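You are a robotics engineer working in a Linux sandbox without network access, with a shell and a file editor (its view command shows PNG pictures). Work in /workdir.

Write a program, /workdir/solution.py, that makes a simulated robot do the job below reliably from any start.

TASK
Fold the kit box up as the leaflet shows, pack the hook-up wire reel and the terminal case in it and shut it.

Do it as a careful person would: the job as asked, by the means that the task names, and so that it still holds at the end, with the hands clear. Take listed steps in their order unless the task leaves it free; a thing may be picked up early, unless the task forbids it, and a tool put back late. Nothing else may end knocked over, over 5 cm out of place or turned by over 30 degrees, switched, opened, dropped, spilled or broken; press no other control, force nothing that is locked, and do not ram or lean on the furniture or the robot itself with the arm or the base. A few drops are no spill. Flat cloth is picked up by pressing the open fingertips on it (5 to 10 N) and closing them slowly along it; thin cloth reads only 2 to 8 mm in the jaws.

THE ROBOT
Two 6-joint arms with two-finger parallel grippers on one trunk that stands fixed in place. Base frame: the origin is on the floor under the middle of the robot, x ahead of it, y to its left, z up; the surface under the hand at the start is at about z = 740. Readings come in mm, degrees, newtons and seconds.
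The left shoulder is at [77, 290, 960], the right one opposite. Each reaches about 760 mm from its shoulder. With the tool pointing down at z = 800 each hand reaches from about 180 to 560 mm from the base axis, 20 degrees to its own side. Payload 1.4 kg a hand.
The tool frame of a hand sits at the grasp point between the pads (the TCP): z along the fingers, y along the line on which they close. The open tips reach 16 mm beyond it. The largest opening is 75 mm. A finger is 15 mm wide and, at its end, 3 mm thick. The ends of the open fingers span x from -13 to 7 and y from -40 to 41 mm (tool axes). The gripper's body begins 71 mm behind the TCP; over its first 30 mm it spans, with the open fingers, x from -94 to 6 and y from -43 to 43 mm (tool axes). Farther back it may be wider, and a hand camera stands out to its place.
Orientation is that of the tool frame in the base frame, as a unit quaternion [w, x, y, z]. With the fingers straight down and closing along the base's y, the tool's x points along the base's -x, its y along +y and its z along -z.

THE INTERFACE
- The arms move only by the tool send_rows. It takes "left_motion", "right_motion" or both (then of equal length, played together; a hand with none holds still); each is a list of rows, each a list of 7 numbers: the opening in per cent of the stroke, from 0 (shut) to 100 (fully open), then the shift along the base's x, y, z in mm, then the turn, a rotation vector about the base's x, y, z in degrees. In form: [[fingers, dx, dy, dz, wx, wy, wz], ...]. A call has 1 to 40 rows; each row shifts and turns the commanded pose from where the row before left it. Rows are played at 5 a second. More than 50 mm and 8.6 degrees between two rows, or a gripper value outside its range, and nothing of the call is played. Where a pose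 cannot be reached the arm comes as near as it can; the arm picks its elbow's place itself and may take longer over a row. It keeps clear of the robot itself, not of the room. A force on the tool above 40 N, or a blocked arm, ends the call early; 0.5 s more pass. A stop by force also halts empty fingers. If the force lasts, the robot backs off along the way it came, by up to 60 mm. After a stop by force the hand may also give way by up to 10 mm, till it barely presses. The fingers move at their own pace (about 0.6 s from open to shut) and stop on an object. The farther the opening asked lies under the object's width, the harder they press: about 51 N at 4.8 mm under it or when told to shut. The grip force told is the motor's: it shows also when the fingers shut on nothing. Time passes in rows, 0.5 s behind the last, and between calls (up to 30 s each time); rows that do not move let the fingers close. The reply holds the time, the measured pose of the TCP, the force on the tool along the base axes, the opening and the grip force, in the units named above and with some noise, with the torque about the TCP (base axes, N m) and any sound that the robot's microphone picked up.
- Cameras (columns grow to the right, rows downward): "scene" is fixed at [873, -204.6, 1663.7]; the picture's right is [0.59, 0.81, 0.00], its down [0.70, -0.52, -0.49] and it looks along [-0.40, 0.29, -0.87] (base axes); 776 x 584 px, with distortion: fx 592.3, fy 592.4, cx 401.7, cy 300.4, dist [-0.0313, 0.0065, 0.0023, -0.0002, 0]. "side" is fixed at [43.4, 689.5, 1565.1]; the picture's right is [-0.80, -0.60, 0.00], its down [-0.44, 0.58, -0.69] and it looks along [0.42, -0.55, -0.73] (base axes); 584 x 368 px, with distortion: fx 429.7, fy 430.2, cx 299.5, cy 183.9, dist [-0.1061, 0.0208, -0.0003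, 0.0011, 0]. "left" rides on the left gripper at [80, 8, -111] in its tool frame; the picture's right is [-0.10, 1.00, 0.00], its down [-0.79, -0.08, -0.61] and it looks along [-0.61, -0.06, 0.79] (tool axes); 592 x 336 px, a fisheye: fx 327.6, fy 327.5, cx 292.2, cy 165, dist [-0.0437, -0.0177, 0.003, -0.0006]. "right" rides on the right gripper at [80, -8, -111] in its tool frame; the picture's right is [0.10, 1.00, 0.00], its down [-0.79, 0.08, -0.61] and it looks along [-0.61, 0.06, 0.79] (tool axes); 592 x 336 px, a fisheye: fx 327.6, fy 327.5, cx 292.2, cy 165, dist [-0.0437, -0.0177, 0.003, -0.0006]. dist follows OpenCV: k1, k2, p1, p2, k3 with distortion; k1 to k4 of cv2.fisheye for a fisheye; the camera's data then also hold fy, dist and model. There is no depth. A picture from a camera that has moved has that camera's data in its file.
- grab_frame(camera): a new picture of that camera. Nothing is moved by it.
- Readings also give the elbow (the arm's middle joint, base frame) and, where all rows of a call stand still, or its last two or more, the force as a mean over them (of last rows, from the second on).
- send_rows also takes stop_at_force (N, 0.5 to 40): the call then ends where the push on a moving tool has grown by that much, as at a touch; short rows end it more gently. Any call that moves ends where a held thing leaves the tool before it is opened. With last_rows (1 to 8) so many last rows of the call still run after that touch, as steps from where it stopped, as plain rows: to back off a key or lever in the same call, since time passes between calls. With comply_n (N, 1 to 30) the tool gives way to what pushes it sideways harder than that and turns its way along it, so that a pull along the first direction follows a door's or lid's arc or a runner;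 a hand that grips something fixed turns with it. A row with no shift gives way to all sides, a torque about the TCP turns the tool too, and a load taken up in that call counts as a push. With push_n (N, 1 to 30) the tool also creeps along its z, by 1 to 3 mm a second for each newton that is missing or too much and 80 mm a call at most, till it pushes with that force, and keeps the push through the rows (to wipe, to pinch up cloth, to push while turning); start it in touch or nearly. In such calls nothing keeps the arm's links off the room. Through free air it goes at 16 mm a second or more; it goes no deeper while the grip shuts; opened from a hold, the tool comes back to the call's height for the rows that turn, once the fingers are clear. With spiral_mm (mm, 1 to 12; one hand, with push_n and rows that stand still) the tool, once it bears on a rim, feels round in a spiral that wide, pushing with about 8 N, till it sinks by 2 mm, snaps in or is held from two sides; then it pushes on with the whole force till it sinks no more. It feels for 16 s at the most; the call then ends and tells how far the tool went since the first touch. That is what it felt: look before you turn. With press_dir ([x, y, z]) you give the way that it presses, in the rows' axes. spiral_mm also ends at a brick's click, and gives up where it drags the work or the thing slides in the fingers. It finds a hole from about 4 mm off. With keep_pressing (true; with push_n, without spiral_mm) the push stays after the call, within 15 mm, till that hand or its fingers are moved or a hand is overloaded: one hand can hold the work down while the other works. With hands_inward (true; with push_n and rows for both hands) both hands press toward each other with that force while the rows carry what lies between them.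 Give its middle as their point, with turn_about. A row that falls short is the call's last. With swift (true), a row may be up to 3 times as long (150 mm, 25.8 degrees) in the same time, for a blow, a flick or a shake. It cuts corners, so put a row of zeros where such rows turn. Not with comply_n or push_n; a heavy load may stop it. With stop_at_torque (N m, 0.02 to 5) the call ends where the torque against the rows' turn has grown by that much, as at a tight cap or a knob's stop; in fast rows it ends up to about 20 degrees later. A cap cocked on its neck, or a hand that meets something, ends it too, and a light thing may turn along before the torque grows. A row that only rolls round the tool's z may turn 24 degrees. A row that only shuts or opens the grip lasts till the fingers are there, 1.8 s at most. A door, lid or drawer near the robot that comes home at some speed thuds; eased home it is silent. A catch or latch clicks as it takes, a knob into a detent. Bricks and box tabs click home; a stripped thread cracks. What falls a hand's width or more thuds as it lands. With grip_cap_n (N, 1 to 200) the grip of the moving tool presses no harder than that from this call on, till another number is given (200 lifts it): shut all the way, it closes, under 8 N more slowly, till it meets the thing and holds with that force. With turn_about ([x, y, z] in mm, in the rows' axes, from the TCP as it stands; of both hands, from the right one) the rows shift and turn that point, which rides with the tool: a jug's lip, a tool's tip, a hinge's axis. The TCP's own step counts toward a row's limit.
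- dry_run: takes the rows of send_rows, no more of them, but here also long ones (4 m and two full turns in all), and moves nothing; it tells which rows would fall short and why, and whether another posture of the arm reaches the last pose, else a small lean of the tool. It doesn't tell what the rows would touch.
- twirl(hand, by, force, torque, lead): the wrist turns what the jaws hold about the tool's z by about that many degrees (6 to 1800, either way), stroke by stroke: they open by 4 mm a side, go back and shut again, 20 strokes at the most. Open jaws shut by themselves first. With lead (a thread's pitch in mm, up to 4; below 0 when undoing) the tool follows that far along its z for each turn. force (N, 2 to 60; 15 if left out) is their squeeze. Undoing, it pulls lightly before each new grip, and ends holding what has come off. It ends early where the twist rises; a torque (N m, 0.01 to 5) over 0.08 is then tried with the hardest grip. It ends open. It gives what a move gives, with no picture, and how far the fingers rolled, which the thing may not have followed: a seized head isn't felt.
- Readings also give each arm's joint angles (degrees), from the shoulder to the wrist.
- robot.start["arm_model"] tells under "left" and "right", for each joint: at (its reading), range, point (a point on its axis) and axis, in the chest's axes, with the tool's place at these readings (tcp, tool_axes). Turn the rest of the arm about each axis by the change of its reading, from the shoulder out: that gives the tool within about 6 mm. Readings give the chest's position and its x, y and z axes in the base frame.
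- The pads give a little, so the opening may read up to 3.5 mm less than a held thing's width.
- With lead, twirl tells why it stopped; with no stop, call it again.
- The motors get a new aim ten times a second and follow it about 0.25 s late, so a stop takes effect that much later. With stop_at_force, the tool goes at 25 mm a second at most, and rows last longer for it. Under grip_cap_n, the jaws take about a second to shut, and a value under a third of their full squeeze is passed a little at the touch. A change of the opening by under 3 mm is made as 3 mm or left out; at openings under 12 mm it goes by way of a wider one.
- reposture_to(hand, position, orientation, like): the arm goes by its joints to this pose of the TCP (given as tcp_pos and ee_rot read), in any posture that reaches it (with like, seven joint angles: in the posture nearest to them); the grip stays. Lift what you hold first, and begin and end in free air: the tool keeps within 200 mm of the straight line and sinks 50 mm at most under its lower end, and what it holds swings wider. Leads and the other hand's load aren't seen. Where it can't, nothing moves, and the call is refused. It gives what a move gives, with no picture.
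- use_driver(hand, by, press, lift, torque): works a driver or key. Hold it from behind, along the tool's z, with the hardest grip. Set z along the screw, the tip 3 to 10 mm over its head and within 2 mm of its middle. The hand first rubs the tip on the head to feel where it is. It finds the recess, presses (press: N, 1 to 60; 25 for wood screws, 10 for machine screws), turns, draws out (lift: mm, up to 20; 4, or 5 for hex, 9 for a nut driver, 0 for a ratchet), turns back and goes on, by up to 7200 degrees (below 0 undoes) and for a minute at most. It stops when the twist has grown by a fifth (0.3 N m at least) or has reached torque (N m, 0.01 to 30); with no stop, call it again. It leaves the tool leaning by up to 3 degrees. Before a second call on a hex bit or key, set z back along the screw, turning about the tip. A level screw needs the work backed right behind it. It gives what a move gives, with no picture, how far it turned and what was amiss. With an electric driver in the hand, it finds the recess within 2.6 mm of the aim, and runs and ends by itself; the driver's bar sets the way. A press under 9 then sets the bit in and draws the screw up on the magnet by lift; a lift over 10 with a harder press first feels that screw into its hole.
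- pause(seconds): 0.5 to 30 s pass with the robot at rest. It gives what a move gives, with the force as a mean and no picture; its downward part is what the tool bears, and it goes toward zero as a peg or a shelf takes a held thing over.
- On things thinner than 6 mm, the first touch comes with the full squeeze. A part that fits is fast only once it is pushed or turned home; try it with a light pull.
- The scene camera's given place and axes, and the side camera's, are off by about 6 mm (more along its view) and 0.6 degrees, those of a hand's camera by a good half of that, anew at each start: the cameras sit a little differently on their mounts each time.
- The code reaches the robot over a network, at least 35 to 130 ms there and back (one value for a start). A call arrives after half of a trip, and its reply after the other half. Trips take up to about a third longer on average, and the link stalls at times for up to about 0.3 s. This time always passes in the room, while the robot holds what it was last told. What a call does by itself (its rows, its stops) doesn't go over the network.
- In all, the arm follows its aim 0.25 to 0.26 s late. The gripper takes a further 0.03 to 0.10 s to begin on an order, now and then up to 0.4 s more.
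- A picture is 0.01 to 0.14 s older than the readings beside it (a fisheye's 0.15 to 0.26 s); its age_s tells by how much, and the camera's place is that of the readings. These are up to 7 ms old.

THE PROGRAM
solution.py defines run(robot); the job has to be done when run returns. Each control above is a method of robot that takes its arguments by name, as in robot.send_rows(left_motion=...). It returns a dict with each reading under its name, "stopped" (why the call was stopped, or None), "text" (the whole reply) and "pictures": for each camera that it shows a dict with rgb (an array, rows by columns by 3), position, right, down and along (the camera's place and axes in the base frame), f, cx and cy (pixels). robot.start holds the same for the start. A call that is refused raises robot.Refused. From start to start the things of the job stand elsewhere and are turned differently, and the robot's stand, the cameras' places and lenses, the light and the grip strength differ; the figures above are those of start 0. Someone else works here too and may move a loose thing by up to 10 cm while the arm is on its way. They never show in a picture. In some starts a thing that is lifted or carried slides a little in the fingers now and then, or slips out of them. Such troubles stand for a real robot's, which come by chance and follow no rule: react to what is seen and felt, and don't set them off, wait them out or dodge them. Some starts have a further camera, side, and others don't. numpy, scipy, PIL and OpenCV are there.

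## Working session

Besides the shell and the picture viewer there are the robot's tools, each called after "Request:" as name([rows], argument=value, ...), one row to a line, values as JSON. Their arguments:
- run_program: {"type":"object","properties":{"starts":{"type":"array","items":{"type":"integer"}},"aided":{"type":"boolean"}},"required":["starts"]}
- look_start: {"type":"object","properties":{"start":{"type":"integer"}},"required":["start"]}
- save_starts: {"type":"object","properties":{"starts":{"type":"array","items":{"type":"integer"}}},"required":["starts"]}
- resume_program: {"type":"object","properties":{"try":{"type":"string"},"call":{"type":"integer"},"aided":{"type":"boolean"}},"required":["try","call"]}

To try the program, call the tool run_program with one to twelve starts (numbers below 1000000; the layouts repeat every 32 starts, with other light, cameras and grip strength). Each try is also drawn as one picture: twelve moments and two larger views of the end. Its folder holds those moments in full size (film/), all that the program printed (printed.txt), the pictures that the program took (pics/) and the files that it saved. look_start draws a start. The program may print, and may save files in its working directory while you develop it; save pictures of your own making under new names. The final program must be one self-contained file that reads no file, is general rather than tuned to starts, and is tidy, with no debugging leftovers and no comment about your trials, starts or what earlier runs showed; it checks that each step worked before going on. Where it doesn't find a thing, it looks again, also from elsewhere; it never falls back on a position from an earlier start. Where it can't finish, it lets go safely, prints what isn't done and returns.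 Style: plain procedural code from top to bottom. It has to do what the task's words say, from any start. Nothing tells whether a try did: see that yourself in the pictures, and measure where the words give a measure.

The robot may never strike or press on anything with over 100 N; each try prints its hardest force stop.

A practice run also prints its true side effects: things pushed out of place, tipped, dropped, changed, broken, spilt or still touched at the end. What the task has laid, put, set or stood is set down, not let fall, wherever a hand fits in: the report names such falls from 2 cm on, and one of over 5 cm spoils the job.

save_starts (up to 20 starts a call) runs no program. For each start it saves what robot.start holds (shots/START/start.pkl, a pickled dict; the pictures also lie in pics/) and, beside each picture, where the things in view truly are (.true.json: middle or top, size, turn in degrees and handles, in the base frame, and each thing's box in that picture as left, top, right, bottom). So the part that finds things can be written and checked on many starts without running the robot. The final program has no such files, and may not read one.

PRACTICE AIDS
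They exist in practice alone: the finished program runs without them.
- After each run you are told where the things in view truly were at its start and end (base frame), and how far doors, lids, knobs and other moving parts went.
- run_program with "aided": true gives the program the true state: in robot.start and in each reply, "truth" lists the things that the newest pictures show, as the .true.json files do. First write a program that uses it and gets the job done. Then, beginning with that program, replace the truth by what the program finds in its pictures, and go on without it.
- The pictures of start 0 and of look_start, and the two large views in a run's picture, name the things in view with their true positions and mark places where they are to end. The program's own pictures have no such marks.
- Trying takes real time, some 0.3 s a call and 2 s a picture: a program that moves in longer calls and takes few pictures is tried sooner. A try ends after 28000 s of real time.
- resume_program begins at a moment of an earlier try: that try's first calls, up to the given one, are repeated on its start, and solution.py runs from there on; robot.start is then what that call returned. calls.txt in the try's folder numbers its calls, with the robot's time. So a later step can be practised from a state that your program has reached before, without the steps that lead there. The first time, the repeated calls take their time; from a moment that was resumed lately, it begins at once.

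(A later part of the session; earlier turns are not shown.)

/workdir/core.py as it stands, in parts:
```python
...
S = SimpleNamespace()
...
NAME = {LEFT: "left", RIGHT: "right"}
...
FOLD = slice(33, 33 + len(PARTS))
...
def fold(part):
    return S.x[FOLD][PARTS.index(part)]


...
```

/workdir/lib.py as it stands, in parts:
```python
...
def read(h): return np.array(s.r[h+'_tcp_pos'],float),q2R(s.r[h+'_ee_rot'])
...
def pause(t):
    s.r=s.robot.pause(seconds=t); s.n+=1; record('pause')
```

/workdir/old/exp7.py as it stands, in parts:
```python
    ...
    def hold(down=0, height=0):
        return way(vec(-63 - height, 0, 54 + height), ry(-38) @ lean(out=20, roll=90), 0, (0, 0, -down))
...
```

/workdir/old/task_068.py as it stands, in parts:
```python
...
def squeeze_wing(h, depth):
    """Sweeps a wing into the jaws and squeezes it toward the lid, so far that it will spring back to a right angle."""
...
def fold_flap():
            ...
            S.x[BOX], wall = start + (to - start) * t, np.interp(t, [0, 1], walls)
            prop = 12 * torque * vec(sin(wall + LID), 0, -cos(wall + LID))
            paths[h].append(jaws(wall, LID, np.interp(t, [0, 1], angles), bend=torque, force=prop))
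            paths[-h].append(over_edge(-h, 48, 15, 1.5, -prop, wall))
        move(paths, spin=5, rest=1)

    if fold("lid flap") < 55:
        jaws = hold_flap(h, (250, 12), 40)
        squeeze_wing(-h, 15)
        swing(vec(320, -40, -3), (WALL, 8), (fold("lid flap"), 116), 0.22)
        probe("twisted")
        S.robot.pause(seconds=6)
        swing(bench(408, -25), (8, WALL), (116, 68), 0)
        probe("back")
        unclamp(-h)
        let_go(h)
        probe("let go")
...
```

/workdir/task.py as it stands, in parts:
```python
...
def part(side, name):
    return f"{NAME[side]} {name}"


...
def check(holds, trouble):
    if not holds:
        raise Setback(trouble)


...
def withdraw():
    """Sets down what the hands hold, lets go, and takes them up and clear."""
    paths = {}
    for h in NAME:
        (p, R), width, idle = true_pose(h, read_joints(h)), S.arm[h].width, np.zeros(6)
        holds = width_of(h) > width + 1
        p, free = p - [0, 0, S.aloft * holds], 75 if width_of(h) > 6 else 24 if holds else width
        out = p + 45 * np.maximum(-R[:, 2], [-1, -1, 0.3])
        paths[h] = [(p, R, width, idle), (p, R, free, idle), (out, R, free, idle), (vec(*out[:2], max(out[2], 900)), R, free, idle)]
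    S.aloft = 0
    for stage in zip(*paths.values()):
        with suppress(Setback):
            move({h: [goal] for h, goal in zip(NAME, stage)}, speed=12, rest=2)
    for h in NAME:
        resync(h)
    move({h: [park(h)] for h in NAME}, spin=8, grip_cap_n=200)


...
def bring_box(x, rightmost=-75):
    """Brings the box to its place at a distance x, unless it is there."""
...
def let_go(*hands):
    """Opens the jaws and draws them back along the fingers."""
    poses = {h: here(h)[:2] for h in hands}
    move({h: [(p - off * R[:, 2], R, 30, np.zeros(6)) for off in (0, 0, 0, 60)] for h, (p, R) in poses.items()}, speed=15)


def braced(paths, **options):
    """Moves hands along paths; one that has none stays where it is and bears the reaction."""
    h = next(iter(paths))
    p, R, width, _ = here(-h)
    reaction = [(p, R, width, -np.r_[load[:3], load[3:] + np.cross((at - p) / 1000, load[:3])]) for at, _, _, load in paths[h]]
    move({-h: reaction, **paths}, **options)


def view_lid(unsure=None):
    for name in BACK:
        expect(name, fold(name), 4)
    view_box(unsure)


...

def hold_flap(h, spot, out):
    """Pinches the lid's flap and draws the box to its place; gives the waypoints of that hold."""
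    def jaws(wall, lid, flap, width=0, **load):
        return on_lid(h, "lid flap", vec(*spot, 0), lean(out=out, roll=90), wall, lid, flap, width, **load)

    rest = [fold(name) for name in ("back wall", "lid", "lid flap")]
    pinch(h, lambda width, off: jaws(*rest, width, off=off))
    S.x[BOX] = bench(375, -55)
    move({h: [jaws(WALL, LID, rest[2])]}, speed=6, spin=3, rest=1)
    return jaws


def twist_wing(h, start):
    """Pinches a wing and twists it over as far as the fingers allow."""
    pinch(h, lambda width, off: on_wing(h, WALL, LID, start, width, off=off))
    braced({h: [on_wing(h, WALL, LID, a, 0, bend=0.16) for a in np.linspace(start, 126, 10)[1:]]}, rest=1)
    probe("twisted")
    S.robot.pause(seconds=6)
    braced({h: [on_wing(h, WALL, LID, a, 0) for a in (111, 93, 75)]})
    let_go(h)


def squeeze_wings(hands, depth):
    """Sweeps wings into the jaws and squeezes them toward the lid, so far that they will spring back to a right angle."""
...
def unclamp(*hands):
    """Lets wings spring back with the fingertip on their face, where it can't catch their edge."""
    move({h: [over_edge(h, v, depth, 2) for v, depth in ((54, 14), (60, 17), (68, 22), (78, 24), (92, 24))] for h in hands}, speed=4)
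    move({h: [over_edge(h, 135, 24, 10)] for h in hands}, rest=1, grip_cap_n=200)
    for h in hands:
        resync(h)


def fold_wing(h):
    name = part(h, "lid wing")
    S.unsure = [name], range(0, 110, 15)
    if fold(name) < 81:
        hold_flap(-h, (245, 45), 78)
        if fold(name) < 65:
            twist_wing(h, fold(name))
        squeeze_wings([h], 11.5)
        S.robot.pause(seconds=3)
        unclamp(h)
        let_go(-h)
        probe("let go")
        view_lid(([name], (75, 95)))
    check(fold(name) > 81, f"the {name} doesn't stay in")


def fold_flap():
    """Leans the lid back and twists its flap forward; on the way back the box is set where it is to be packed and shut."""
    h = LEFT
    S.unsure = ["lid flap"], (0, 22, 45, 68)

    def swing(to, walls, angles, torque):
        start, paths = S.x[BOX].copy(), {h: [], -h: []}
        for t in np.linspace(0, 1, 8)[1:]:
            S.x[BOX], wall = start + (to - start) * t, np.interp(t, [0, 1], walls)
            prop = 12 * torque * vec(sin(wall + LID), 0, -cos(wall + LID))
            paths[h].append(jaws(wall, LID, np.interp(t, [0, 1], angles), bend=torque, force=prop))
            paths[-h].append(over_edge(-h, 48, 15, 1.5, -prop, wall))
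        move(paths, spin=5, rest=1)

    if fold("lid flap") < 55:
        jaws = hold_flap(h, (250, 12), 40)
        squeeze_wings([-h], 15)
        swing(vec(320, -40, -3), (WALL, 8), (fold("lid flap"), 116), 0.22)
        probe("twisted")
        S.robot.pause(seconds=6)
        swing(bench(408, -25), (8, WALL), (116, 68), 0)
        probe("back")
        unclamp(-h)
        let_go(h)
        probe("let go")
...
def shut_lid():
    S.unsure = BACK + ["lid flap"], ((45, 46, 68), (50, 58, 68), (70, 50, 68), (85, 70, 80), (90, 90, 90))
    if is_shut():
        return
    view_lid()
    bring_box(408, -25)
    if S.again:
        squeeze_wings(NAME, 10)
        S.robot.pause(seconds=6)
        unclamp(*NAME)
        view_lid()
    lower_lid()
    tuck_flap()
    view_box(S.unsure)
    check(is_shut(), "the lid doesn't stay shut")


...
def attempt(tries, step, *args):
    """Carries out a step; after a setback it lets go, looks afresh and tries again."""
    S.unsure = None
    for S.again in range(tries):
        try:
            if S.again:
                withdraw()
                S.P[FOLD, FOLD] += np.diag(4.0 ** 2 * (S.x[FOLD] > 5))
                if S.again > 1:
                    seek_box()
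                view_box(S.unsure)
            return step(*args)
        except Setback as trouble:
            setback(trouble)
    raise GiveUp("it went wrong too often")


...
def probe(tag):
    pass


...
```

```bash
cd /workdir && python3 - <<'E'
def sub(s,a,b,n=1):
    assert s.count(a)==n,(a,s.count(a)); return s.replace(a,b)
s=open('task.py').read(); o=open('old/task_068.py').read()
def seg(t,a,b): return t[t.index(a):t.index(b)]
s=s.replace(seg(s,"def braced(","def view_lid("),seg(o,"def braced(","def view_lid("))
s=s.replace(seg(s,"def twist_wing(","def fold_flap("),seg(o,"def twist_wing(","def fold_wing(")+'''def bend_wing(h):
    name = part(h, "lid wing")
    hold_flap(-h, (245, 45), 78)
    if fold(name) < 65:
        twist_wing(h, fold(name))
    squeeze_wing(h, 11.5)
    S.robot.pause(seconds=3 + 3 * S.again)
    unclamp(h)
    let_go(-h)
    probe("let go")
    view_lid(([name], (75, 95)))


def fold_wing(h):
    name = part(h, "lid wing")
    S.unsure = [name], range(0, 110, 15)
    if fold(name) < 81:
        bend_wing(h)
    check(fold(name) > 81, f"the {name} doesn't stay in")


''')
s=sub(s,"squeeze_wings([-h], 15)","squeeze_wing(-h, 15)")
s=sub(s,'''    bring_box(408, -25)
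    if S.again:
        squeeze_wings(NAME, 10)
        S.robot.pause(seconds=6)
        unclamp(*NAME)
        view_lid()
''','''    for h in NAME:
        if S.again and fold(part(h, "lid wing")) < 89:
            bend_wing(h)
    bring_box(408, -25)
''')
s=sub(s,"np.diag(4.0 ** 2 * (S.x[FOLD] > 5))","np.diag((S.x[FOLD] > 5) * (1 if S.clicks else 4) ** 2)")
open('task.py','w').write(s)
E
sed -n '/^def shut_lid/,/^def finish/p' task.py
```

```text
def shut_lid():
    S.unsure = BACK + ["lid flap"], ((45, 46, 68), (50, 58, 68), (70, 50, 68), (85, 70, 80), (90, 90, 90))
    if is_shut():
        return
    view_lid()
    for h in NAME:
        if S.again and fold(part(h, "lid wing")) < 89:
            bend_wing(h)
    bring_box(408, -25)
    lower_lid()
    tuck_flap()
    view_box(S.unsure)
    check(is_shut(), "the lid doesn't stay shut")


def finish():
```

Request:
resume_program(try="066_start44", call=423, aided=true)

```text
start 44: the program ran to its end; ended at 850 s after 58 calls; force stops 0; side effects: none; picture: runs/070_start44/film.png
truly, at the start (base frame, mm): kit box middle [443.0, -77.0, 741.0], turned -79.0 degrees; hook-up wire reel middle [390.0, -268.0, 749.0], turned -87.0 degrees; kit box inside top [445.0, -76.0, 743.0], turned -79.0 degrees; terminal case middle [394.0, 233.0, 749.0], turned -106.0 degrees; kit box right front ear middle [372.0, -198.0, 741.0], turned to -0.0 degrees (shut 90.0, open 0.0); kit box wall top middle [327.0, -99.0, 741.0], turned to -0.0 degrees (shut 90.0, open 0.0); kit box inner wall middle [301.0, -104.0, 741.0], turned to 0.0 degrees (shut 90.0, open 0.0); kit box front wall middle [354.0, -94.0, 741.0], turned to -0.0 degrees (shut 90.0, open 0.0); kit box left front ear middle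 [333.0, 10.0, 741.0], turned to -0.0 degrees (shut 90.0, open 0.0); kit box right side middle [463.0, -181.0, 741.0], turned to -0.0 degrees (shut 90.0, open 0.0); kit box left side middle [424.0, 27.0, 741.0], turned to -0.0 degrees (shut 90.0, open 0.0); kit box right back ear middle [552.0, -164.0, 741.0], turned to 0.0 degrees (shut 90.0, open 0.0); kit box back wall middle [533.0, -60.0, 741.0], turned to -0.0 degrees (shut 90.0, open 0.0); kit box left back ear middle [512.0, 44.0, 741.0], turned to 0.0 degrees (shut 90.0, open 0.0); kit box right lid wing middle [637.0, -137.0, 741.0], turned to 0.0 degrees (shut 90.0, open 0.0); kit box lid middle [617.0, -44.0, 741.0], turned to -0.0 degrees (shut 90.0, open 0.0)
truly, at the end (base frame, mm): kit box middle [403.0, 11.0, 741.0], turned -83.0 degrees; hook-up wire reel middle [407.0, -17.0, 752.0], turned -36.0 degrees; kit box inside top [405.0, 12.0, 743.0], turned -83.0 degrees; terminal case middle [400.0, 42.0, 752.0], turned -82.0 degrees; kit box left lid wing middle [472.0, 99.0, 840.0], turned to 85.5 degrees (shut 90.0, open 0.0); kit box left side middle [393.0, 92.0, 766.0], turned to 91.1 degrees (shut 90.0, open 0.0); kit box right side middle [414.0, -70.0, 766.0], turned to 89.1 degrees (shut 90.0, open 0.0); kit box right lid wing middle [492.0, -53.0, 840.0], turned to 95.9 degrees (shut 90.0, open 0.0); kit box left back ear middle [460.0, 73.0, 765.0], turned to 87.7 degrees (shut 90.0, open 0.0); kit box wall top middle [340.0, 3.0, 790.0], turned to 88.2 degrees (shut 90.0, open 0.0); kit box lid flap middle [479.0, 21.0, 906.0], turned to 66.6 degrees (shut 90.0, open 0.0); kit box front wall middle [337.0, 3.0, 766.0], turned to 89.4 degrees (shut 90.0, open 0.0); kit box lid middle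 [500.0, 24.0, 838.0], turned to 46.1 degrees (shut 90.0, open 0.0); kit box right back ear middle [474.0, -35.0, 766.0], turned to 87.3 degrees (shut 90.0, open 0.0); kit box back wall middle [486.0, 22.0, 759.0], turned to 46.3 degrees (shut 90.0, open 0.0); yellow patch lead middle [320.0, 658.0, 742.0]
truly, parts that move: kit box right front ear turns from 90 (shut) to 0 (open) degrees: -0 at the start, -0 to -0 on the way, -0 at the end; kit box wall top turns from 90 (shut) to 0 (open) degrees: -0 at the start, -0 to 88.4 on the way, 88.2 at the end; kit box inner wall turns from 90 (shut) to 0 (open) degrees: 0 at the start, 0 to 90.9 on the way, 90.9 at the end; kit box front wall turns from 90 (shut) to 0 (open) degrees: -0 at the start, -0 to 90.1 on the way, 89.4 at the end; kit box left front ear turns from 90 (shut) to 0 (open) degrees: -0 at the start, -0 to -0 on the way, -0 at the end; kit box right side turns from 90 (shut) to 0 (open) degrees: -0 at the start, -0 to 89.1 on the way, 89.1 at the end; kit box left side turns from 90 (shut) to 0 (open) degrees: -0 at the start, -0 to 91.2 on the way, 91.1 at the end; kit box right back ear turns from 90 (shut) to 0 (open) degrees: 0 at the start, 0 to 89.3 on the way, 87.3 at the end
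```

```bash
cd /workdir && cat > o.sh <<'E'
#!/bin/bash
# o.sh RUN first-line last-line width [drop]
sed -n "${2:-1},${3:-400}p" /workdir/runs/$1/out.txt | sed -E "s/ (${5:-ls|rs|lfe|rfe|fw|wt|iw|lbe|rbe})=[-0-9.]+(~[0-9]+\/[-0-9.?]+)?//g; s/np.float64//g; s/(\.[0-9])[0-9]{4,}/\1/g; s/ +/ /g" | awk '/^ T/{printf " |%s",$0;next}{printf "\n%s",$0}' | cut -c1-${4:-250}; echo
E
chmod +x o.sh; ./o.sh 070_start44 12 80 260
```

```text
[436] SETBACK the wings don't go into the box ['shut_lid:920', 'lower_lid:870', 'check:37'] | T 
[444] look l 127/184 off0.01 box [391.6 -30.4 -11.1] err [-3.4 -0.4 -0.1] bw=45~1/46.5 l=49~2/46.6 llw=84~1/85.5 rlw=92~1/95.7 lf=68~5/66.6
[445] look r 118/193 off0.00 box [391.9 -30.8 -11.2] err [-3.1 -0.8 -0.2] bw=44~1/46.5 l=51~1/46.6 llw=84~1/85.5 rlw=92~1/95.7 lf=68~5/66.6
[447] look l 123/195 off0.01 box [392.3 -31.2 -11.5] err [-2.7 -1.2 -0.5] bw=44~1/46.5 l=50~2/46.6 llw=84~1/85.5 rlw=91~1/95.7 lf=68~5/66.6
[448] look r 145/212 off0.00 box [391.8 -30.8 -11.4] err [-3.2 -0.8 -0.4] bw=44~1/46.5 l=51~1/46.6 llw=84~1/85.5 rlw=92~1/95.7 lf=68~5/66.6
[451] pinched l: tip[-118.9 94.9 175.5] lag[-3.1 0.9 0.6] F[ 1.6 -0.3 -0.2] w75.0 r: tip[ 84.2 -44.4 156.4] lag[-0. 0.6 -3.1] F[-0.4 -0.7 0.6] w0.0 | T bw=46.7 llw=85.5 l=46.7 box=(402.0, -9.0, 741.0, -1.0, 0)
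[452] SETBACK the right hand has no hold of the card ['shut_lid:918', 'bend_wing:787', 'hold_flap:750', 'pinch:655', 'check_pinch:41', 'check:37'] | T 
 items [([401.0, -38.0, 752.0], 46.0, 0), ([403.0, 22.0, 752.0], -1.0, 0)]
 items [([401.0, -38.0, 752.0], 46.0, 0), ([403.0, 22.0, 752.0], -1.0, 0)]
 items [([401.0, -38.0, 752.0], 46.0, 0), ([403.0, 22.0, 752.0], -1.0, 0)]
 items [([401.0, -38.0, 752.0], 46.0, 0), ([403.0, 22.0, 752.0], -1.0, 0)]
[466] look l 152/228 off0.00 box [399.4 -11.8 -2. ] err [-2.6 -2.8 -1. ] bw=43~1/46.7 l=52~2/46.7 llw=84~1/85.5 rlw=92~1/95.9 lf=68~5/66.6
[467] look r 131/218 off0.00 box [398.9 -11.4 -1.9] err [-3.1 -2.4 -0.9] bw=43~1/46.7 l=52~1/46.7 llw=83~1/85.5 rlw=92~1/95.9 lf=68~5/66.6
[469] look l 149/218 off0.00 box [398.6 -11.3 -2.3] err [-3.4 -2.3 -1.3] bw=42~1/46.7 l=52~1/46.7 llw=83~1/85.5 rlw=92~1/95.9 lf=68~5/66.6
[470] look r 111/206 off0.00 box [397.8 -10.9 -2.1] err [-4.2 -1.9 -1.1] bw=43~1/46.7 l=52~1/46.7 llw=83~1/85.5 rlw=93~1/95.9 lf=68~5/66.6
[473] pinched l: tip[-98.4 110.3 173.6] lag[-0.2 -0.5 -1.3] F[ 0.1 1.3 -0.1] w75.0 r: tip[ 84.3 -45.3 157.9] lag[ 0.8 -0.3 -0.9] F[-0.9 0.4 0.6] w0.0 | T box=(403.0, 11.0, 741.0, 7.0, 0)
[474] SETBACK the right hand has no hold of the card ['shut_lid:918', 'bend_wing:787', 'hold_flap:750', 'pinch:655', 'check_pinch:41', 'check:37'] | T 
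FAILED GiveUp('it went wrong too often') ['attempt:945'] | T bw=46.3 llw=85.5 l=46.1 lf=66.6 rlw=95.9 box=(403.0, 11.0, 741.0, 7.0, 0)
```

```bash
cd /workdir && python3 - <<'E'
def sub(s,a,b,n=1):
    assert s.count(a)==n,(a,s.count(a)); return s.replace(a,b)
s=open('task.py').read()
s=sub(s,'''def hold_flap(h, spot, out):
    """Pinches the lid's flap and draws the box to its place; gives the waypoints of that hold."""
''','''def hold_flap(h, from_side):
    """Pinches the lid's flap and draws the box to its place; gives the waypoints of that hold."""
    spot, out = ((245, 45), 78) if from_side else ((250, 12), 40)

''')
s=sub(s,"hold_flap(-h, (245, 45), 78)",'hold_flap(-h, from_side=fold("lid flap") < 20)')
s=sub(s,"hold_flap(h, (250, 12), 40)","hold_flap(h, from_side=False)")
open('task.py','w').write(s)
E
```

```text
(no output)
```

Request:
resume_program(try="066_start44", call=423, aided=true)

```text
start 44: the program ran to its end; ended at 904 s after 88 calls; force stops 0; side effects: none; picture: runs/071_start44/film.png
truly, at the start (base frame, mm): kit box middle [443.0, -77.0, 741.0], turned -79.0 degrees; hook-up wire reel middle [390.0, -268.0, 749.0], turned -87.0 degrees; kit box inside top [445.0, -76.0, 743.0], turned -79.0 degrees; terminal case middle [394.0, 233.0, 749.0], turned -106.0 degrees; kit box right front ear middle [372.0, -198.0, 741.0], turned to -0.0 degrees (shut 90.0, open 0.0); kit box wall top middle [327.0, -99.0, 741.0], turned to -0.0 degrees (shut 90.0, open 0.0); kit box inner wall middle [301.0, -104.0, 741.0], turned to 0.0 degrees (shut 90.0, open 0.0); kit box front wall middle [354.0, -94.0, 741.0], turned to -0.0 degrees (shut 90.0, open 0.0); kit box left front ear middle [333.0, 10.0, 741.0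], turned to -0.0 degrees (shut 90.0, open 0.0); kit box right side middle [463.0, -181.0, 741.0], turned to -0.0 degrees (shut 90.0, open 0.0); kit box left side middle [424.0, 27.0, 741.0], turned to -0.0 degrees (shut 90.0, open 0.0); kit box right back ear middle [552.0, -164.0, 741.0], turned to 0.0 degrees (shut 90.0, open 0.0); kit box back wall middle [533.0, -60.0, 741.0], turned to -0.0 degrees (shut 90.0, open 0.0); kit box left back ear middle [512.0, 44.0, 741.0], turned to 0.0 degrees (shut 90.0, open 0.0); kit box right lid wing middle [637.0, -137.0, 741.0], turned to 0.0 degrees (shut 90.0, open 0.0); kit box lid middle [617.0, -44.0, 741.0], turned to -0.0 degrees (shut 90.0, open 0.0)
truly, at the end (base frame, mm): kit box middle [402.0, -8.0, 741.0], turned -95.0 degrees; hook-up wire reel middle [408.0, -38.0, 752.0], turned -48.0 degrees; kit box inside top [404.0, -8.0, 743.0], turned -95.0 degrees; terminal case middle [413.0, 22.0, 752.0], turned -94.0 degrees; kit box right side middle [395.0, -89.0, 766.0], turned to 89.7 degrees (shut 90.0, open 0.0); kit box right lid wing middle [401.0, -84.0, 769.0], turned to 94.9 degrees (shut 90.0, open 0.0); kit box left side middle [409.0, 73.0, 766.0], turned to 91.0 degrees (shut 90.0, open 0.0); kit box left lid wing middle [414.0, 66.0, 769.0], turned to 95.9 degrees (shut 90.0, open 0.0); kit box wall top middle [339.0, -3.0, 790.0], turned to 88.2 degrees (shut 90.0, open 0.0); kit box front wall middle [336.0, -2.0, 766.0], turned to 89.4 degrees (shut 90.0, open 0.0); kit box lid flap middle [347.0, -3.0, 764.0], turned to 84.6 degrees (shut 90.0, open 0.0); kit box lid middle [409.0, -9.0, 787.0], turned to 95.0 degrees (shut 90.0, open 0.0); kit box back wall middle [470.0, -14.0, 766.0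], turned to 87.6 degrees (shut 90.0, open 0.0); yellow patch lead middle [320.0, 658.0, 742.0]; yellow plug middle [427.0, 634.0, 746.0], turned -90.0 degrees; orange workshop t-shirt middle [609.0, -539.0, 776.0], its own corners (two of the hem, then the upper outer ends) [[613.0, -458.0, 742.0], [632.0, -534.0, 741.0], [511.0, -555.0, 741.0], [682.0, -478.0, 743.0]], the middle of its top edge [557.0, -629.0, 742.0], 17% lying open
truly, parts that move: kit box right front ear turns from 90 (shut) to 0 (open) degrees: -0 at the start, -0 to 89.6 on the way, 89.6 at the end; kit box wall top turns from 90 (shut) to 0 (open) degrees: -0 at the start, -0 to 88.4 on the way, 88.2 at the end; kit box inner wall turns from 90 (shut) to 0 (open) degrees: 0 at the start, 0 to 91 on the way, 91 at the end; kit box front wall turns from 90 (shut) to 0 (open) degrees: -0 at the start, -0 to 90.2 on the way, 89.4 at the end; kit box left front ear turns from 90 (shut) to 0 (open) degrees: -0 at the start, -0 to -0 on the way, -0 at the end; kit box right side turns from 90 (shut) to 0 (open) degrees: -0 at the start, -0 to 89.7 on the way, 89.7 at the end; kit box left side turns from 90 (shut) to 0 (open) degrees: -0 at the start, -0 to 91.2 on the way, 91 at the end; kit box right back ear turns from 90 (shut) to 0 (open) degrees: 0 at the start, 0 to 90.7 on the way, 89.4 at the end
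```

Request:
run_program(starts=[51,52,53,54,55,56,57,58,59,60,61,41], aided=true)

```text
start 51: the program ran to its end; ended at 793 s after 445 calls; force stops 0; side effects: none; picture: runs/072_start51/film.png
truly, at the start (base frame, mm): kit box middle [436.0, -34.0, 741.0], turned -81.0 degrees; hook-up wire reel middle [321.0, -275.0, 749.0], turned -62.0 degrees; kit box inside top [438.0, -34.0, 743.0], turned -81.0 degrees; terminal case middle [303.0, 196.0, 749.0], turned -104.0 degrees; kit box left front ear middle [328.0, 56.0, 741.0], turned to -0.0 degrees (shut 90.0, open 0.0); kit box right front ear middle [361.0, -153.0, 741.0], turned to -0.0 degrees (shut 90.0, open 0.0); kit box inner wall middle [292.0, -56.0, 741.0], turned to 0.0 degrees (shut 90.0, open 0.0); kit box wall top middle [319.0, -52.0, 741.0], turned to -0.0 degrees (shut 90.0, open 0.0); kit box front wall middle [346.0, -48.0, 741.0], turned to -0.0 degrees (shut 90.0, open 0.0); kit box right side middle [452.0, -139.0, 741.0], turned to -0.0 degrees (shut 90.0, open 0.0); kit box left side middle [420.0, 70.0, 741.0], turned to -0.0 degrees (shut 90.0, open 0.0); kit box right back ear middle [541.0, -125.0, 741.0], turned to 0.0 degrees (shut 90.0, open 0.0); kit box left back ear middle [509.0, 84.0, 741.0], turned to 0.0 degrees (shut 90.0, open 0.0); kit box back wall middle [526.0, -20.0, 741.0], turned to -0.0 degrees (shut 90.0, open 0.0); kit box right lid wing middle [627.0, -101.0, 741.0], turned to 0.0 degrees (shut 90.0, open 0.0); kit box lid middle [610.0, -7.0, 741.0], turned to -0.0 degrees (shut 90.0, open 0.0)
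truly, at the end (base frame, mm): kit box middle [394.0, -24.0, 741.0], turned -95.0 degrees; kit box inside top [396.0, -24.0, 743.0], turned -95.0 degrees; terminal case middle [398.0, 5.0, 761.0], turned -95.0 degrees; kit box right side middle [386.0, -106.0, 766.0], turned to 89.7 degrees (shut 90.0, open 0.0); kit box right lid wing middle [392.0, -100.0, 769.0], turned to 94.6 degrees (shut 90.0, open 0.0); kit box right front ear middle [326.0, -70.0, 766.0], turned to 89.6 degrees (shut 90.0, open 0.0); kit box leaflet middle [571.0, 342.0, 873.0], turned -82.0 degrees; kit box left front ear middle [336.0, 34.0, 766.0], turned to 89.6 degrees (shut 90.0, open 0.0); kit box left side middle [402.0, 57.0, 766.0], turned to 89.7 degrees (shut 90.0, open 0.0); kit box wall top middle [331.0, -18.0, 790.0], turned to 87.5 degrees (shut 90.0, open 0.0); kit box left lid wing middle [406.0, 50.0, 769.0], turned to 95.1 degrees (shut 90.0, open 0.0); kit box right back ear middle [452.0, -85.0, 766.0], turned to 89.4 degrees (shut 90.0, open 0.0); kit box front wall middle [327.0, -18.0, 766.0], turned to 89.4 degrees (shut 90.0, open 0.0); kit box inner wall middle [334.0, -19.0, 766.0], turned to 91.6 degrees (shut 90.0, open 0.0); kit box lid flap middle [339.0, -19.0, 765.0], turned to 84.8 degrees (shut 90.0, open 0.0); kit box lid middle [401.0, -25.0, 787.0], turned to 94.8 degrees (shut 90.0, open 0.0)
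truly, parts that move: kit box left front ear turns from 90 (shut) to 0 (open) degrees: -0 at the start, -15 to 151.9 on the way, 89.6 at the end; kit box right front ear turns from 90 (shut) to 0 (open) degrees: -0 at the start, -17.5 to 151.8 on the way, 89.6 at the end; kit box inner wall turns from 90 (shut) to 0 (open) degrees: 0 at the start, 0 to 108.9 on the way, 91.6 at the end; kit box wall top turns from 90 (shut) to 0 (open) degrees: -0 at the start, -0 to 96.1 on the way, 87.5 at the end; kit box front wall turns from 90 (shut) to 0 (open) degrees: -0 at the start, -0 to 91.5 on the way, 89.4 at the end; kit box right side turns from 90 (shut) to 0 (open) degrees: -0 at the start, -0 to 142.6 on the way, 89.7 at the end; kit box left side turns from 90 (shut) to 0 (open) degrees: -0 at the start, -0 to 141.7 on the way, 89.7 at the end; kit box right back ear turns from 90 (shut) to 0 (open) degrees: 0 at the start, -17.5 to 147.4 on the way, 89.4 at the end

start 52: the program ran to its end; ended at 805 s after 458 calls; force stops 0; side effects: none; picture: runs/072_start52/film.png
truly, at the start (base frame, mm): kit box middle [452.0, -39.0, 741.0], turned -74.0 degrees; hook-up wire reel middle [367.0, -229.0, 749.0], turned -95.0 degrees; kit box inside top [454.0, -38.0, 743.0], turned -74.0 degrees; terminal case middle [364.0, 194.0, 749.0], turned -82.0 degrees; kit box left front ear middle [334.0, 37.0, 741.0], turned to -0.0 degrees (shut 90.0, open 0.0); kit box left side middle [423.0, 63.0, 741.0], turned to -0.0 degrees (shut 90.0, open 0.0); kit box inner wall middle [313.0, -79.0, 741.0], turned to 0.0 degrees (shut 90.0, open 0.0); kit box wall top middle [338.0, -71.0, 741.0], turned to -0.0 degrees (shut 90.0, open 0.0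); kit box right front ear middle [392.0, -165.0, 741.0], turned to -0.0 degrees (shut 90.0, open 0.0); kit box front wall middle [365.0, -64.0, 741.0], turned to -0.0 degrees (shut 90.0, open 0.0); kit box left back ear middle [510.0, 88.0, 741.0], turned to 0.0 degrees (shut 90.0, open 0.0); kit box right side middle [481.0, -140.0, 741.0], turned to -0.0 degrees (shut 90.0, open 0.0); kit box back wall middle [539.0, -14.0, 741.0], turned to -0.0 degrees (shut 90.0, open 0.0); kit box left lid wing middle [598.0, 102.0, 741.0], turned to 0.0 degrees (shut 90.0, open 0.0); kit box right back ear middle [568.0, -115.0, 741.0], turned to 0.0 degrees (shut 90.0, open 0.0); kit box lid middle [622.0, 10.0, 741.0], turned to -0.0 degrees (shut 90.0, open 0.0)
truly, at the end (base frame, mm): kit box middle [412.0, -23.0, 741.0], turned -93.0 degrees; hook-up wire reel middle [411.0, -53.0, 752.0], turned -77.0 degrees; kit box inside top [414.0, -23.0, 743.0], turned -93.0 degrees; terminal case middle [413.0, 6.0, 752.0], turned -94.0 degrees; kit box right side middle [408.0, -104.0, 766.0], turned to 89.7 degrees (shut 90.0, open 0.0); kit box right lid wing middle [413.0, -98.0, 769.0], turned to 96.1 degrees (shut 90.0, open 0.0); kit box right front ear middle [346.0, -72.0, 766.0], turned to 89.6 degrees (shut 90.0, open 0.0); kit box left side middle [416.0, 59.0, 766.0], turned to 89.7 degrees (shut 90.0, open 0.0); kit box left front ear middle [352.0, 33.0, 766.0], turned to 89.6 degrees (shut 90.0, open 0.0); kit box wall top middle [349.0, -19.0, 790.0], turned to 87.8 degrees (shut 90.0, open 0.0); kit box left lid wing middle [421.0, 53.0, 769.0], turned to 93.8 degrees (shut 90.0, open 0.0); kit box right back ear middle [472.0, -81.0, 766.0], turned to 89.4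 degrees (shut 90.0, open 0.0); kit box front wall middle [345.0, -19.0, 766.0], turned to 89.4 degrees (shut 90.0, open 0.0); kit box inner wall middle [352.0, -20.0, 766.0], turned to 91.3 degrees (shut 90.0, open 0.0); kit box lid flap middle [357.0, -20.0, 764.0], turned to 84.5 degrees (shut 90.0, open 0.0); kit box lid middle [419.0, -23.0, 787.0], turned to 95.2 degrees (shut 90.0, open 0.0)
truly, parts that move: kit box left front ear turns from 90 (shut) to 0 (open) degrees: -0 at the start, -12.4 to 150.2 on the way, 89.6 at the end; kit box left side turns from 90 (shut) to 0 (open) degrees: -0 at the start, -0 to 140.5 on the way, 89.7 at the end; kit box inner wall turns from 90 (shut) to 0 (open) degrees: 0 at the start, 0 to 107.8 on the way, 91.3 at the end; kit box wall top turns from 90 (shut) to 0 (open) degrees: -0 at the start, -0 to 96.7 on the way, 87.8 at the end; kit box right front ear turns from 90 (shut) to 0 (open) degrees: -0 at the start, -13.5 to 150.4 on the way, 89.6 at the end; kit box front wall turns from 90 (shut) to 0 (open) degrees: -0 at the start, -0 to 92.1 on the way, 89.4 at the end; kit box left back ear turns from 90 (shut) to 0 (open) degrees: 0 at the start, -12.3 to 145.7 on the way, 89.4 at the end; kit box right side turns from 90 (shut) to 0 (open) degrees: -0 at the start, -0 to 141 on the way, 89.7 at the end

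start 53: the program ran to its end; ended at 806 s after 427 calls; force stops 0; side effects: none; picture: runs/072_start53/film.png
truly, at the start (base frame, mm): kit box middle [377.0, -117.0, 741.0], turned -56.0 degrees; hook-up wire reel middle [311.0, -328.0, 749.0], turned -87.0 degrees; kit box inside top [379.0, -116.0, 743.0], turned -56.0 degrees; terminal case middle [310.0, 181.0, 749.0], turned -100.0 degrees; kit box right front ear middle [359.0, -256.0, 741.0], turned to -0.0 degrees (shut 90.0, open 0.0); kit box wall top middle [279.0, -183.0, 741.0], turned to -0.0 degrees (shut 90.0, open 0.0); kit box inner wall middle [256.0, -198.0, 741.0], turned to 0.0 degrees (shut 90.0, open 0.0); kit box front wall middle [302.0, -167.0, 741.0], turned to -0.0 degrees (shut 90.0, open 0.0); kit box right side middle [436.0, -205.0, 741.0], turned to -0.0 degrees (shut 90.0, open 0.0); kit box left side middle [318.0, -29.0, 741.0], turned to -0.0 degrees (shut 90.0, open 0.0); kit box left front ear middle [242.0, -81.0, 741.0], turned to -0.0 degrees (shut 90.0, open 0.0); kit box left back ear middle [394.0, 21.0, 741.0], turned to 0.0 degrees (shut 90.0, open 0.0); kit box right back ear middle [511.0, -155.0, 741.0], turned to 0.0 degrees (shut 90.0, open 0.0); kit box back wall middle [453.0, -67.0, 741.0], turned to -0.0 degrees (shut 90.0, open 0.0); kit box left lid wing middle [473.0, 61.0, 741.0], turned to 0.0 degrees (shut 90.0, open 0.0); kit box lid middle [524.0, -19.0, 741.0], turned to -0.0 degrees (shut 90.0, open 0.0)
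truly, at the end (base frame, mm): kit box middle [396.0, -19.0, 741.0], turned -96.0 degrees; hook-up wire reel middle [392.0, -48.0, 752.0], turned -48.0 degrees; kit box inside top [398.0, -19.0, 743.0], turned -96.0 degrees; terminal case middle [399.0, 5.0, 761.0], turned -95.0 degrees; kit box right side middle [388.0, -100.0, 766.0], turned to 89.8 degrees (shut 90.0, open 0.0); kit box right lid wing middle [394.0, -94.0, 768.0], turned to 96.0 degrees (shut 90.0, open 0.0); kit box right front ear middle [328.0, -65.0, 766.0], turned to 89.6 degrees (shut 90.0, open 0.0); kit box left front ear middle [338.0, 39.0, 765.0], turned to 89.6 degrees (shut 90.0, open 0.0); kit box left side middle [404.0, 62.0, 766.0], turned to 90.1 degrees (shut 90.0, open 0.0); kit box wall top middle [333.0, -13.0, 790.0], turned to 87.8 degrees (shut 90.0, open 0.0); kit box left lid wing middle [409.0, 56.0, 768.0], turned to 94.6 degrees (shut 90.0, open 0.0); kit box right back ear middle [454.0, -79.0, 766.0], turned to 89.5 degrees (shut 90.0, open 0.0); kit box front wall middle [330.0, -12.0, 766.0], turned to 89.4 degrees (shut 90.0, open 0.0); kit box inner wall middle [337.0, -13.0, 766.0], turned to 91.3 degrees (shut 90.0, open 0.0); kit box lid flap middle [341.0, -13.0, 763.0], turned to 84.2 degrees (shut 90.0, open 0.0); kit box lid middle [403.0, -20.0, 786.0], turned to 95.5 degrees (shut 90.0, open 0.0)
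truly, parts that move: kit box right front ear turns from 90 (shut) to 0 (open) degrees: -0 at the start, -14.4 to 150.8 on the way, 89.6 at the end; kit box wall top turns from 90 (shut) to 0 (open) degrees: -0 at the start, -0 to 97.8 on the way, 87.8 at the end; kit box inner wall turns from 90 (shut) to 0 (open) degrees: 0 at the start, 0 to 106.6 on the way, 91.3 at the end; kit box front wall turns from 90 (shut) to 0 (open) degrees: -0 at the start, -0 to 91.1 on the way, 89.4 at the end; kit box right side turns from 90 (shut) to 0 (open) degrees: -0 at the start, -0 to 141.4 on the way, 89.8 at the end; kit box left side turns from 90 (shut) to 0 (open) degrees: -0 at the start, -0 to 143.6 on the way, 90.1 at the end; kit box left front ear turns from 90 (shut) to 0 (open) degrees: -0 at the start, -20.8 to 150.5 on the way, 89.6 at the end; kit box left back ear turns from 90 (shut) to 0 (open) degrees: 0 at the start, -20.8 to 147.6 on the way, 89.4 at the end

start 54: the program ran to its end; ended at 779 s after 432 calls; force stops 0; side effects: none; picture: runs/072_start54/film.png
truly, at the start (base frame, mm): kit box middle [358.0, 83.0, 741.0], turned -106.0 degrees; hook-up wire reel middle [303.0, -191.0, 749.0], turned -103.0 degrees; kit box inside top [360.0, 83.0, 743.0], turned -106.0 degrees; terminal case middle [343.0, 294.0, 749.0], turned -91.0 degrees; kit box left front ear middle [299.0, 211.0, 741.0], turned to -0.0 degrees (shut 90.0, open 0.0); kit box left side middle [388.0, 185.0, 741.0], turned to -0.0 degrees (shut 90.0, open 0.0); kit box right side middle [329.0, -18.0, 741.0], turned to -0.0 degrees (shut 90.0, open 0.0); kit box right front ear middle [240.0, 8.0, 741.0], turned to -0.0 degrees (shut 90.0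, open 0.0); kit box front wall middle [271.0, 109.0, 741.0], turned to -0.0 degrees (shut 90.0, open 0.0); kit box wall top middle [245.0, 116.0, 741.0], turned to -0.0 degrees (shut 90.0, open 0.0); kit box inner wall middle [219.0, 124.0, 741.0], turned to 0.0 degrees (shut 90.0, open 0.0); kit box right back ear middle [415.0, -43.0, 741.0], turned to 0.0 degrees (shut 90.0, open 0.0); kit box left back ear middle [474.0, 159.0, 741.0], turned to 0.0 degrees (shut 90.0, open 0.0); kit box back wall middle [445.0, 58.0, 741.0], turned to -0.0 degrees (shut 90.0, open 0.0); kit box right lid wing middle [504.0, -58.0, 741.0], turned to 0.0 degrees (shut 90.0, open 0.0); kit box left lid wing middle [557.0, 124.0, 741.0], turned to 0.0 degrees (shut 90.0, open 0.0)
truly, at the end (base frame, mm): kit box middle [403.0, -9.0, 741.0], turned -97.0 degrees; hook-up wire reel middle [398.0, -37.0, 752.0], turned -85.0 degrees; kit box inside top [405.0, -10.0, 743.0], turned -97.0 degrees; terminal case middle [405.0, 20.0, 752.0], turned -97.0 degrees; kit box right side middle [393.0, -90.0, 766.0], turned to 89.7 degrees (shut 90.0, open 0.0); kit box right lid wing middle [399.0, -84.0, 769.0], turned to 96.1 degrees (shut 90.0, open 0.0); kit box right front ear middle [334.0, -53.0, 766.0], turned to 89.6 degrees (shut 90.0, open 0.0); kit box left front ear middle [347.0, 51.0, 766.0], turned to 89.6 degrees (shut 90.0, open 0.0); kit box left side middle [414.0, 72.0, 766.0], turned to 89.6 degrees (shut 90.0, open 0.0); kit box left lid wing middle [418.0, 66.0, 769.0], turned to 92.5 degrees (shut 90.0, open 0.0); kit box right back ear middle [459.0, -72.0, 766.0], turned to 89.4 degrees (shut 90.0, open 0.0); kit box wall top middle [340.0, -1.0, 790.0], turned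 to 87.8 degrees (shut 90.0, open 0.0); kit box front wall middle [337.0, -1.0, 766.0], turned to 89.4 degrees (shut 90.0, open 0.0); kit box inner wall middle [344.0, -2.0, 766.0], turned to 91.3 degrees (shut 90.0, open 0.0); kit box lid flap middle [349.0, -2.0, 766.0], turned to 85.2 degrees (shut 90.0, open 0.0); kit box lid middle [410.0, -10.0, 787.0], turned to 94.5 degrees (shut 90.0, open 0.0)
truly, parts that move: kit box left front ear turns from 90 (shut) to 0 (open) degrees: -0 at the start, -20.5 to 151.6 on the way, 89.6 at the end; kit box left side turns from 90 (shut) to 0 (open) degrees: -0 at the start, -0 to 143.5 on the way, 89.6 at the end; kit box right side turns from 90 (shut) to 0 (open) degrees: -0 at the start, -0 to 143.4 on the way, 89.7 at the end; kit box right front ear turns from 90 (shut) to 0 (open) degrees: -0 at the start, -20.1 to 150 on the way, 89.6 at the end; kit box front wall turns from 90 (shut) to 0 (open) degrees: -0 at the start, -0 to 90.9 on the way, 89.4 at the end; kit box wall top turns from 90 (shut) to 0 (open) degrees: -0 at the start, -0 to 98.2 on the way, 87.8 at the end; kit box inner wall turns from 90 (shut) to 0 (open) degrees: 0 at the start, 0 to 107.5 on the way, 91.3 at the end; kit box right back ear turns from 90 (shut) to 0 (open) degrees: 0 at the start, -20.1 to 144.9 on the way, 89.4 at the end

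start 55: the program ran to its end; ended at 840 s after 460 calls; force stops 0; side effects: none; picture: runs/072_start55/film.png
truly, at the start (base frame, mm): kit box middle [440.0, -22.0, 741.0], turned -117.0 degrees; hook-up wire reel middle [419.0, -236.0, 749.0], turned -78.0 degrees; kit box inside top [442.0, -23.0, 743.0], turned -117.0 degrees; terminal case middle [441.0, 265.0, 749.0], turned -66.0 degrees; kit box right side middle [393.0, -116.0, 741.0], turned to -0.0 degrees (shut 90.0, open 0.0); kit box right front ear middle [310.0, -75.0, 741.0], turned to -0.0 degrees (shut 90.0, open 0.0); kit box right back ear middle [474.0, -156.0, 741.0], turned to 0.0 degrees (shut 90.0, open 0.0); kit box front wall middle [359.0, 19.0, 741.0], turned to -0.0 degrees (shut 90.0, open 0.0); kit box back wall middle [521.0, -62.0, 741.0], turned to -0.0 degrees (shut 90.0, open 0.0); kit box wall top middle [334.0, 31.0, 741.0], turned to -0.0 degrees (shut 90.0, open 0.0); kit box inner wall middle [310.0, 43.0, 741.0], turned to 0.0 degrees (shut 90.0, open 0.0); kit box left front ear middle [404.0, 114.0, 741.0], turned to -0.0 degrees (shut 90.0, open 0.0); kit box right lid wing middle [558.0, -187.0, 741.0], turned to 0.0 degrees (shut 90.0, open 0.0); kit box lid middle [598.0, -100.0, 741.0], turned to -0.0 degrees (shut 90.0, open 0.0); kit box left side middle [487.0, 73.0, 741.0], turned to -0.0 degrees (shut 90.0, open 0.0); kit box left back ear middle [568.0, 32.0, 741.0], turned to 0.0 degrees (shut 90.0, open 0.0)
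truly, at the end (base frame, mm): kit box middle [400.0, -12.0, 741.0], turned -94.0 degrees; hook-up wire reel middle [398.0, -42.0, 752.0], turned -56.0 degrees; kit box inside top [402.0, -12.0, 743.0], turned -94.0 degrees; terminal case middle [404.0, 17.0, 752.0], turned -94.0 degrees; kit box right side middle [394.0, -93.0, 766.0], turned to 89.7 degrees (shut 90.0, open 0.0); kit box right lid wing middle [399.0, -87.0, 770.0], turned to 96.0 degrees (shut 90.0, open 0.0); kit box right front ear middle [333.0, -59.0, 766.0], turned to 89.6 degrees (shut 90.0, open 0.0); kit box left front ear middle [341.0, 45.0, 766.0], turned to 89.6 degrees (shut 90.0, open 0.0); kit box left side middle [406.0, 70.0, 766.0], turned to 89.7 degrees (shut 90.0, open 0.0); kit box left lid wing middle [410.0, 63.0, 770.0], turned to 94.2 degrees (shut 90.0, open 0.0); kit box wall top middle [337.0, -7.0, 790.0], turned to 87.7 degrees (shut 90.0, open 0.0); kit box right back ear middle [459.0, -71.0, 766.0], turned to 89.4 degrees (shut 90.0, open 0.0); kit box front wall middle [333.0, -7.0, 766.0], turned to 89.4 degrees (shut 90.0, open 0.0); kit box inner wall middle [340.0, -7.0, 766.0], turned to 91.4 degrees (shut 90.0, open 0.0); kit box lid flap middle [345.0, -8.0, 766.0], turned to 85.6 degrees (shut 90.0, open 0.0); kit box lid middle [407.0, -12.0, 788.0], turned to 94.1 degrees (shut 90.0, open 0.0)
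truly, parts that move: kit box right side turns from 90 (shut) to 0 (open) degrees: -0 at the start, -0 to 142.8 on the way, 89.7 at the end; kit box right front ear turns from 90 (shut) to 0 (open) degrees: -0 at the start, -18.6 to 151.8 on the way, 89.6 at the end; kit box right back ear turns from 90 (shut) to 0 (open) degrees: 0 at the start, -18.5 to 147.7 on the way, 89.4 at the end; kit box front wall turns from 90 (shut) to 0 (open) degrees: -0 at the start, -0 to 91.4 on the way, 89.4 at the end; kit box back wall turns from 90 (shut) to 0 (open) degrees: -0 at the start, -0.7 to 90.5 on the way, 87.5 at the end; kit box wall top turns from 90 (shut) to 0 (open) degrees: -0 at the start, -0 to 94.1 on the way, 87.7 at the end; kit box inner wall turns from 90 (shut) to 0 (open) degrees: 0 at the start, 0 to 107.1 on the way, 91.4 at the end; kit box left front ear turns from 90 (shut) to 0 (open) degrees: -0 at the start, -15.8 to 150.6 on the way, 89.6 at the end

start 56: the program ran to its end; ended at 800 s after 450 calls; force stops 0; side effects: none; picture: runs/072_start56/film.png
truly, at the start (base frame, mm): kit box middle [358.0, 115.0, 741.0], turned -107.0 degrees; hook-up wire reel middle [303.0, -188.0, 749.0], turned -74.0 degrees; kit box inside top [359.0, 115.0, 743.0], turned -107.0 degrees; terminal case middle [301.0, 315.0, 749.0], turned -85.0 degrees; kit box right side middle [327.0, 14.0, 741.0], turned to -0.0 degrees (shut 90.0, open 0.0); kit box right front ear middle [239.0, 41.0, 741.0], turned to -0.0 degrees (shut 90.0, open 0.0); kit box right back ear middle [413.0, -12.0, 741.0], turned to 0.0 degrees (shut 90.0, open 0.0); kit box front wall middle [271.0, 142.0, 741.0], turned to -0.0 degrees (shut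 90.0, open 0.0); kit box wall top middle [245.0, 150.0, 741.0], turned to -0.0 degrees (shut 90.0, open 0.0); kit box inner wall middle [219.0, 157.0, 741.0], turned to 0.0 degrees (shut 90.0, open 0.0); kit box left front ear middle [300.0, 243.0, 741.0], turned to -0.0 degrees (shut 90.0, open 0.0); kit box back wall middle [445.0, 89.0, 741.0], turned to -0.0 degrees (shut 90.0, open 0.0); kit box left side middle [388.0, 216.0, 741.0], turned to -0.0 degrees (shut 90.0, open 0.0); kit box right lid wing middle [502.0, -27.0, 741.0], turned to 0.0 degrees (shut 90.0, open 0.0); kit box lid middle [526.0, 64.0, 741.0], turned to -0.0 degrees (shut 90.0, open 0.0); kit box left back ear middle [475.0, 190.0, 741.0], turned to 0.0 degrees (shut 90.0, open 0.0)
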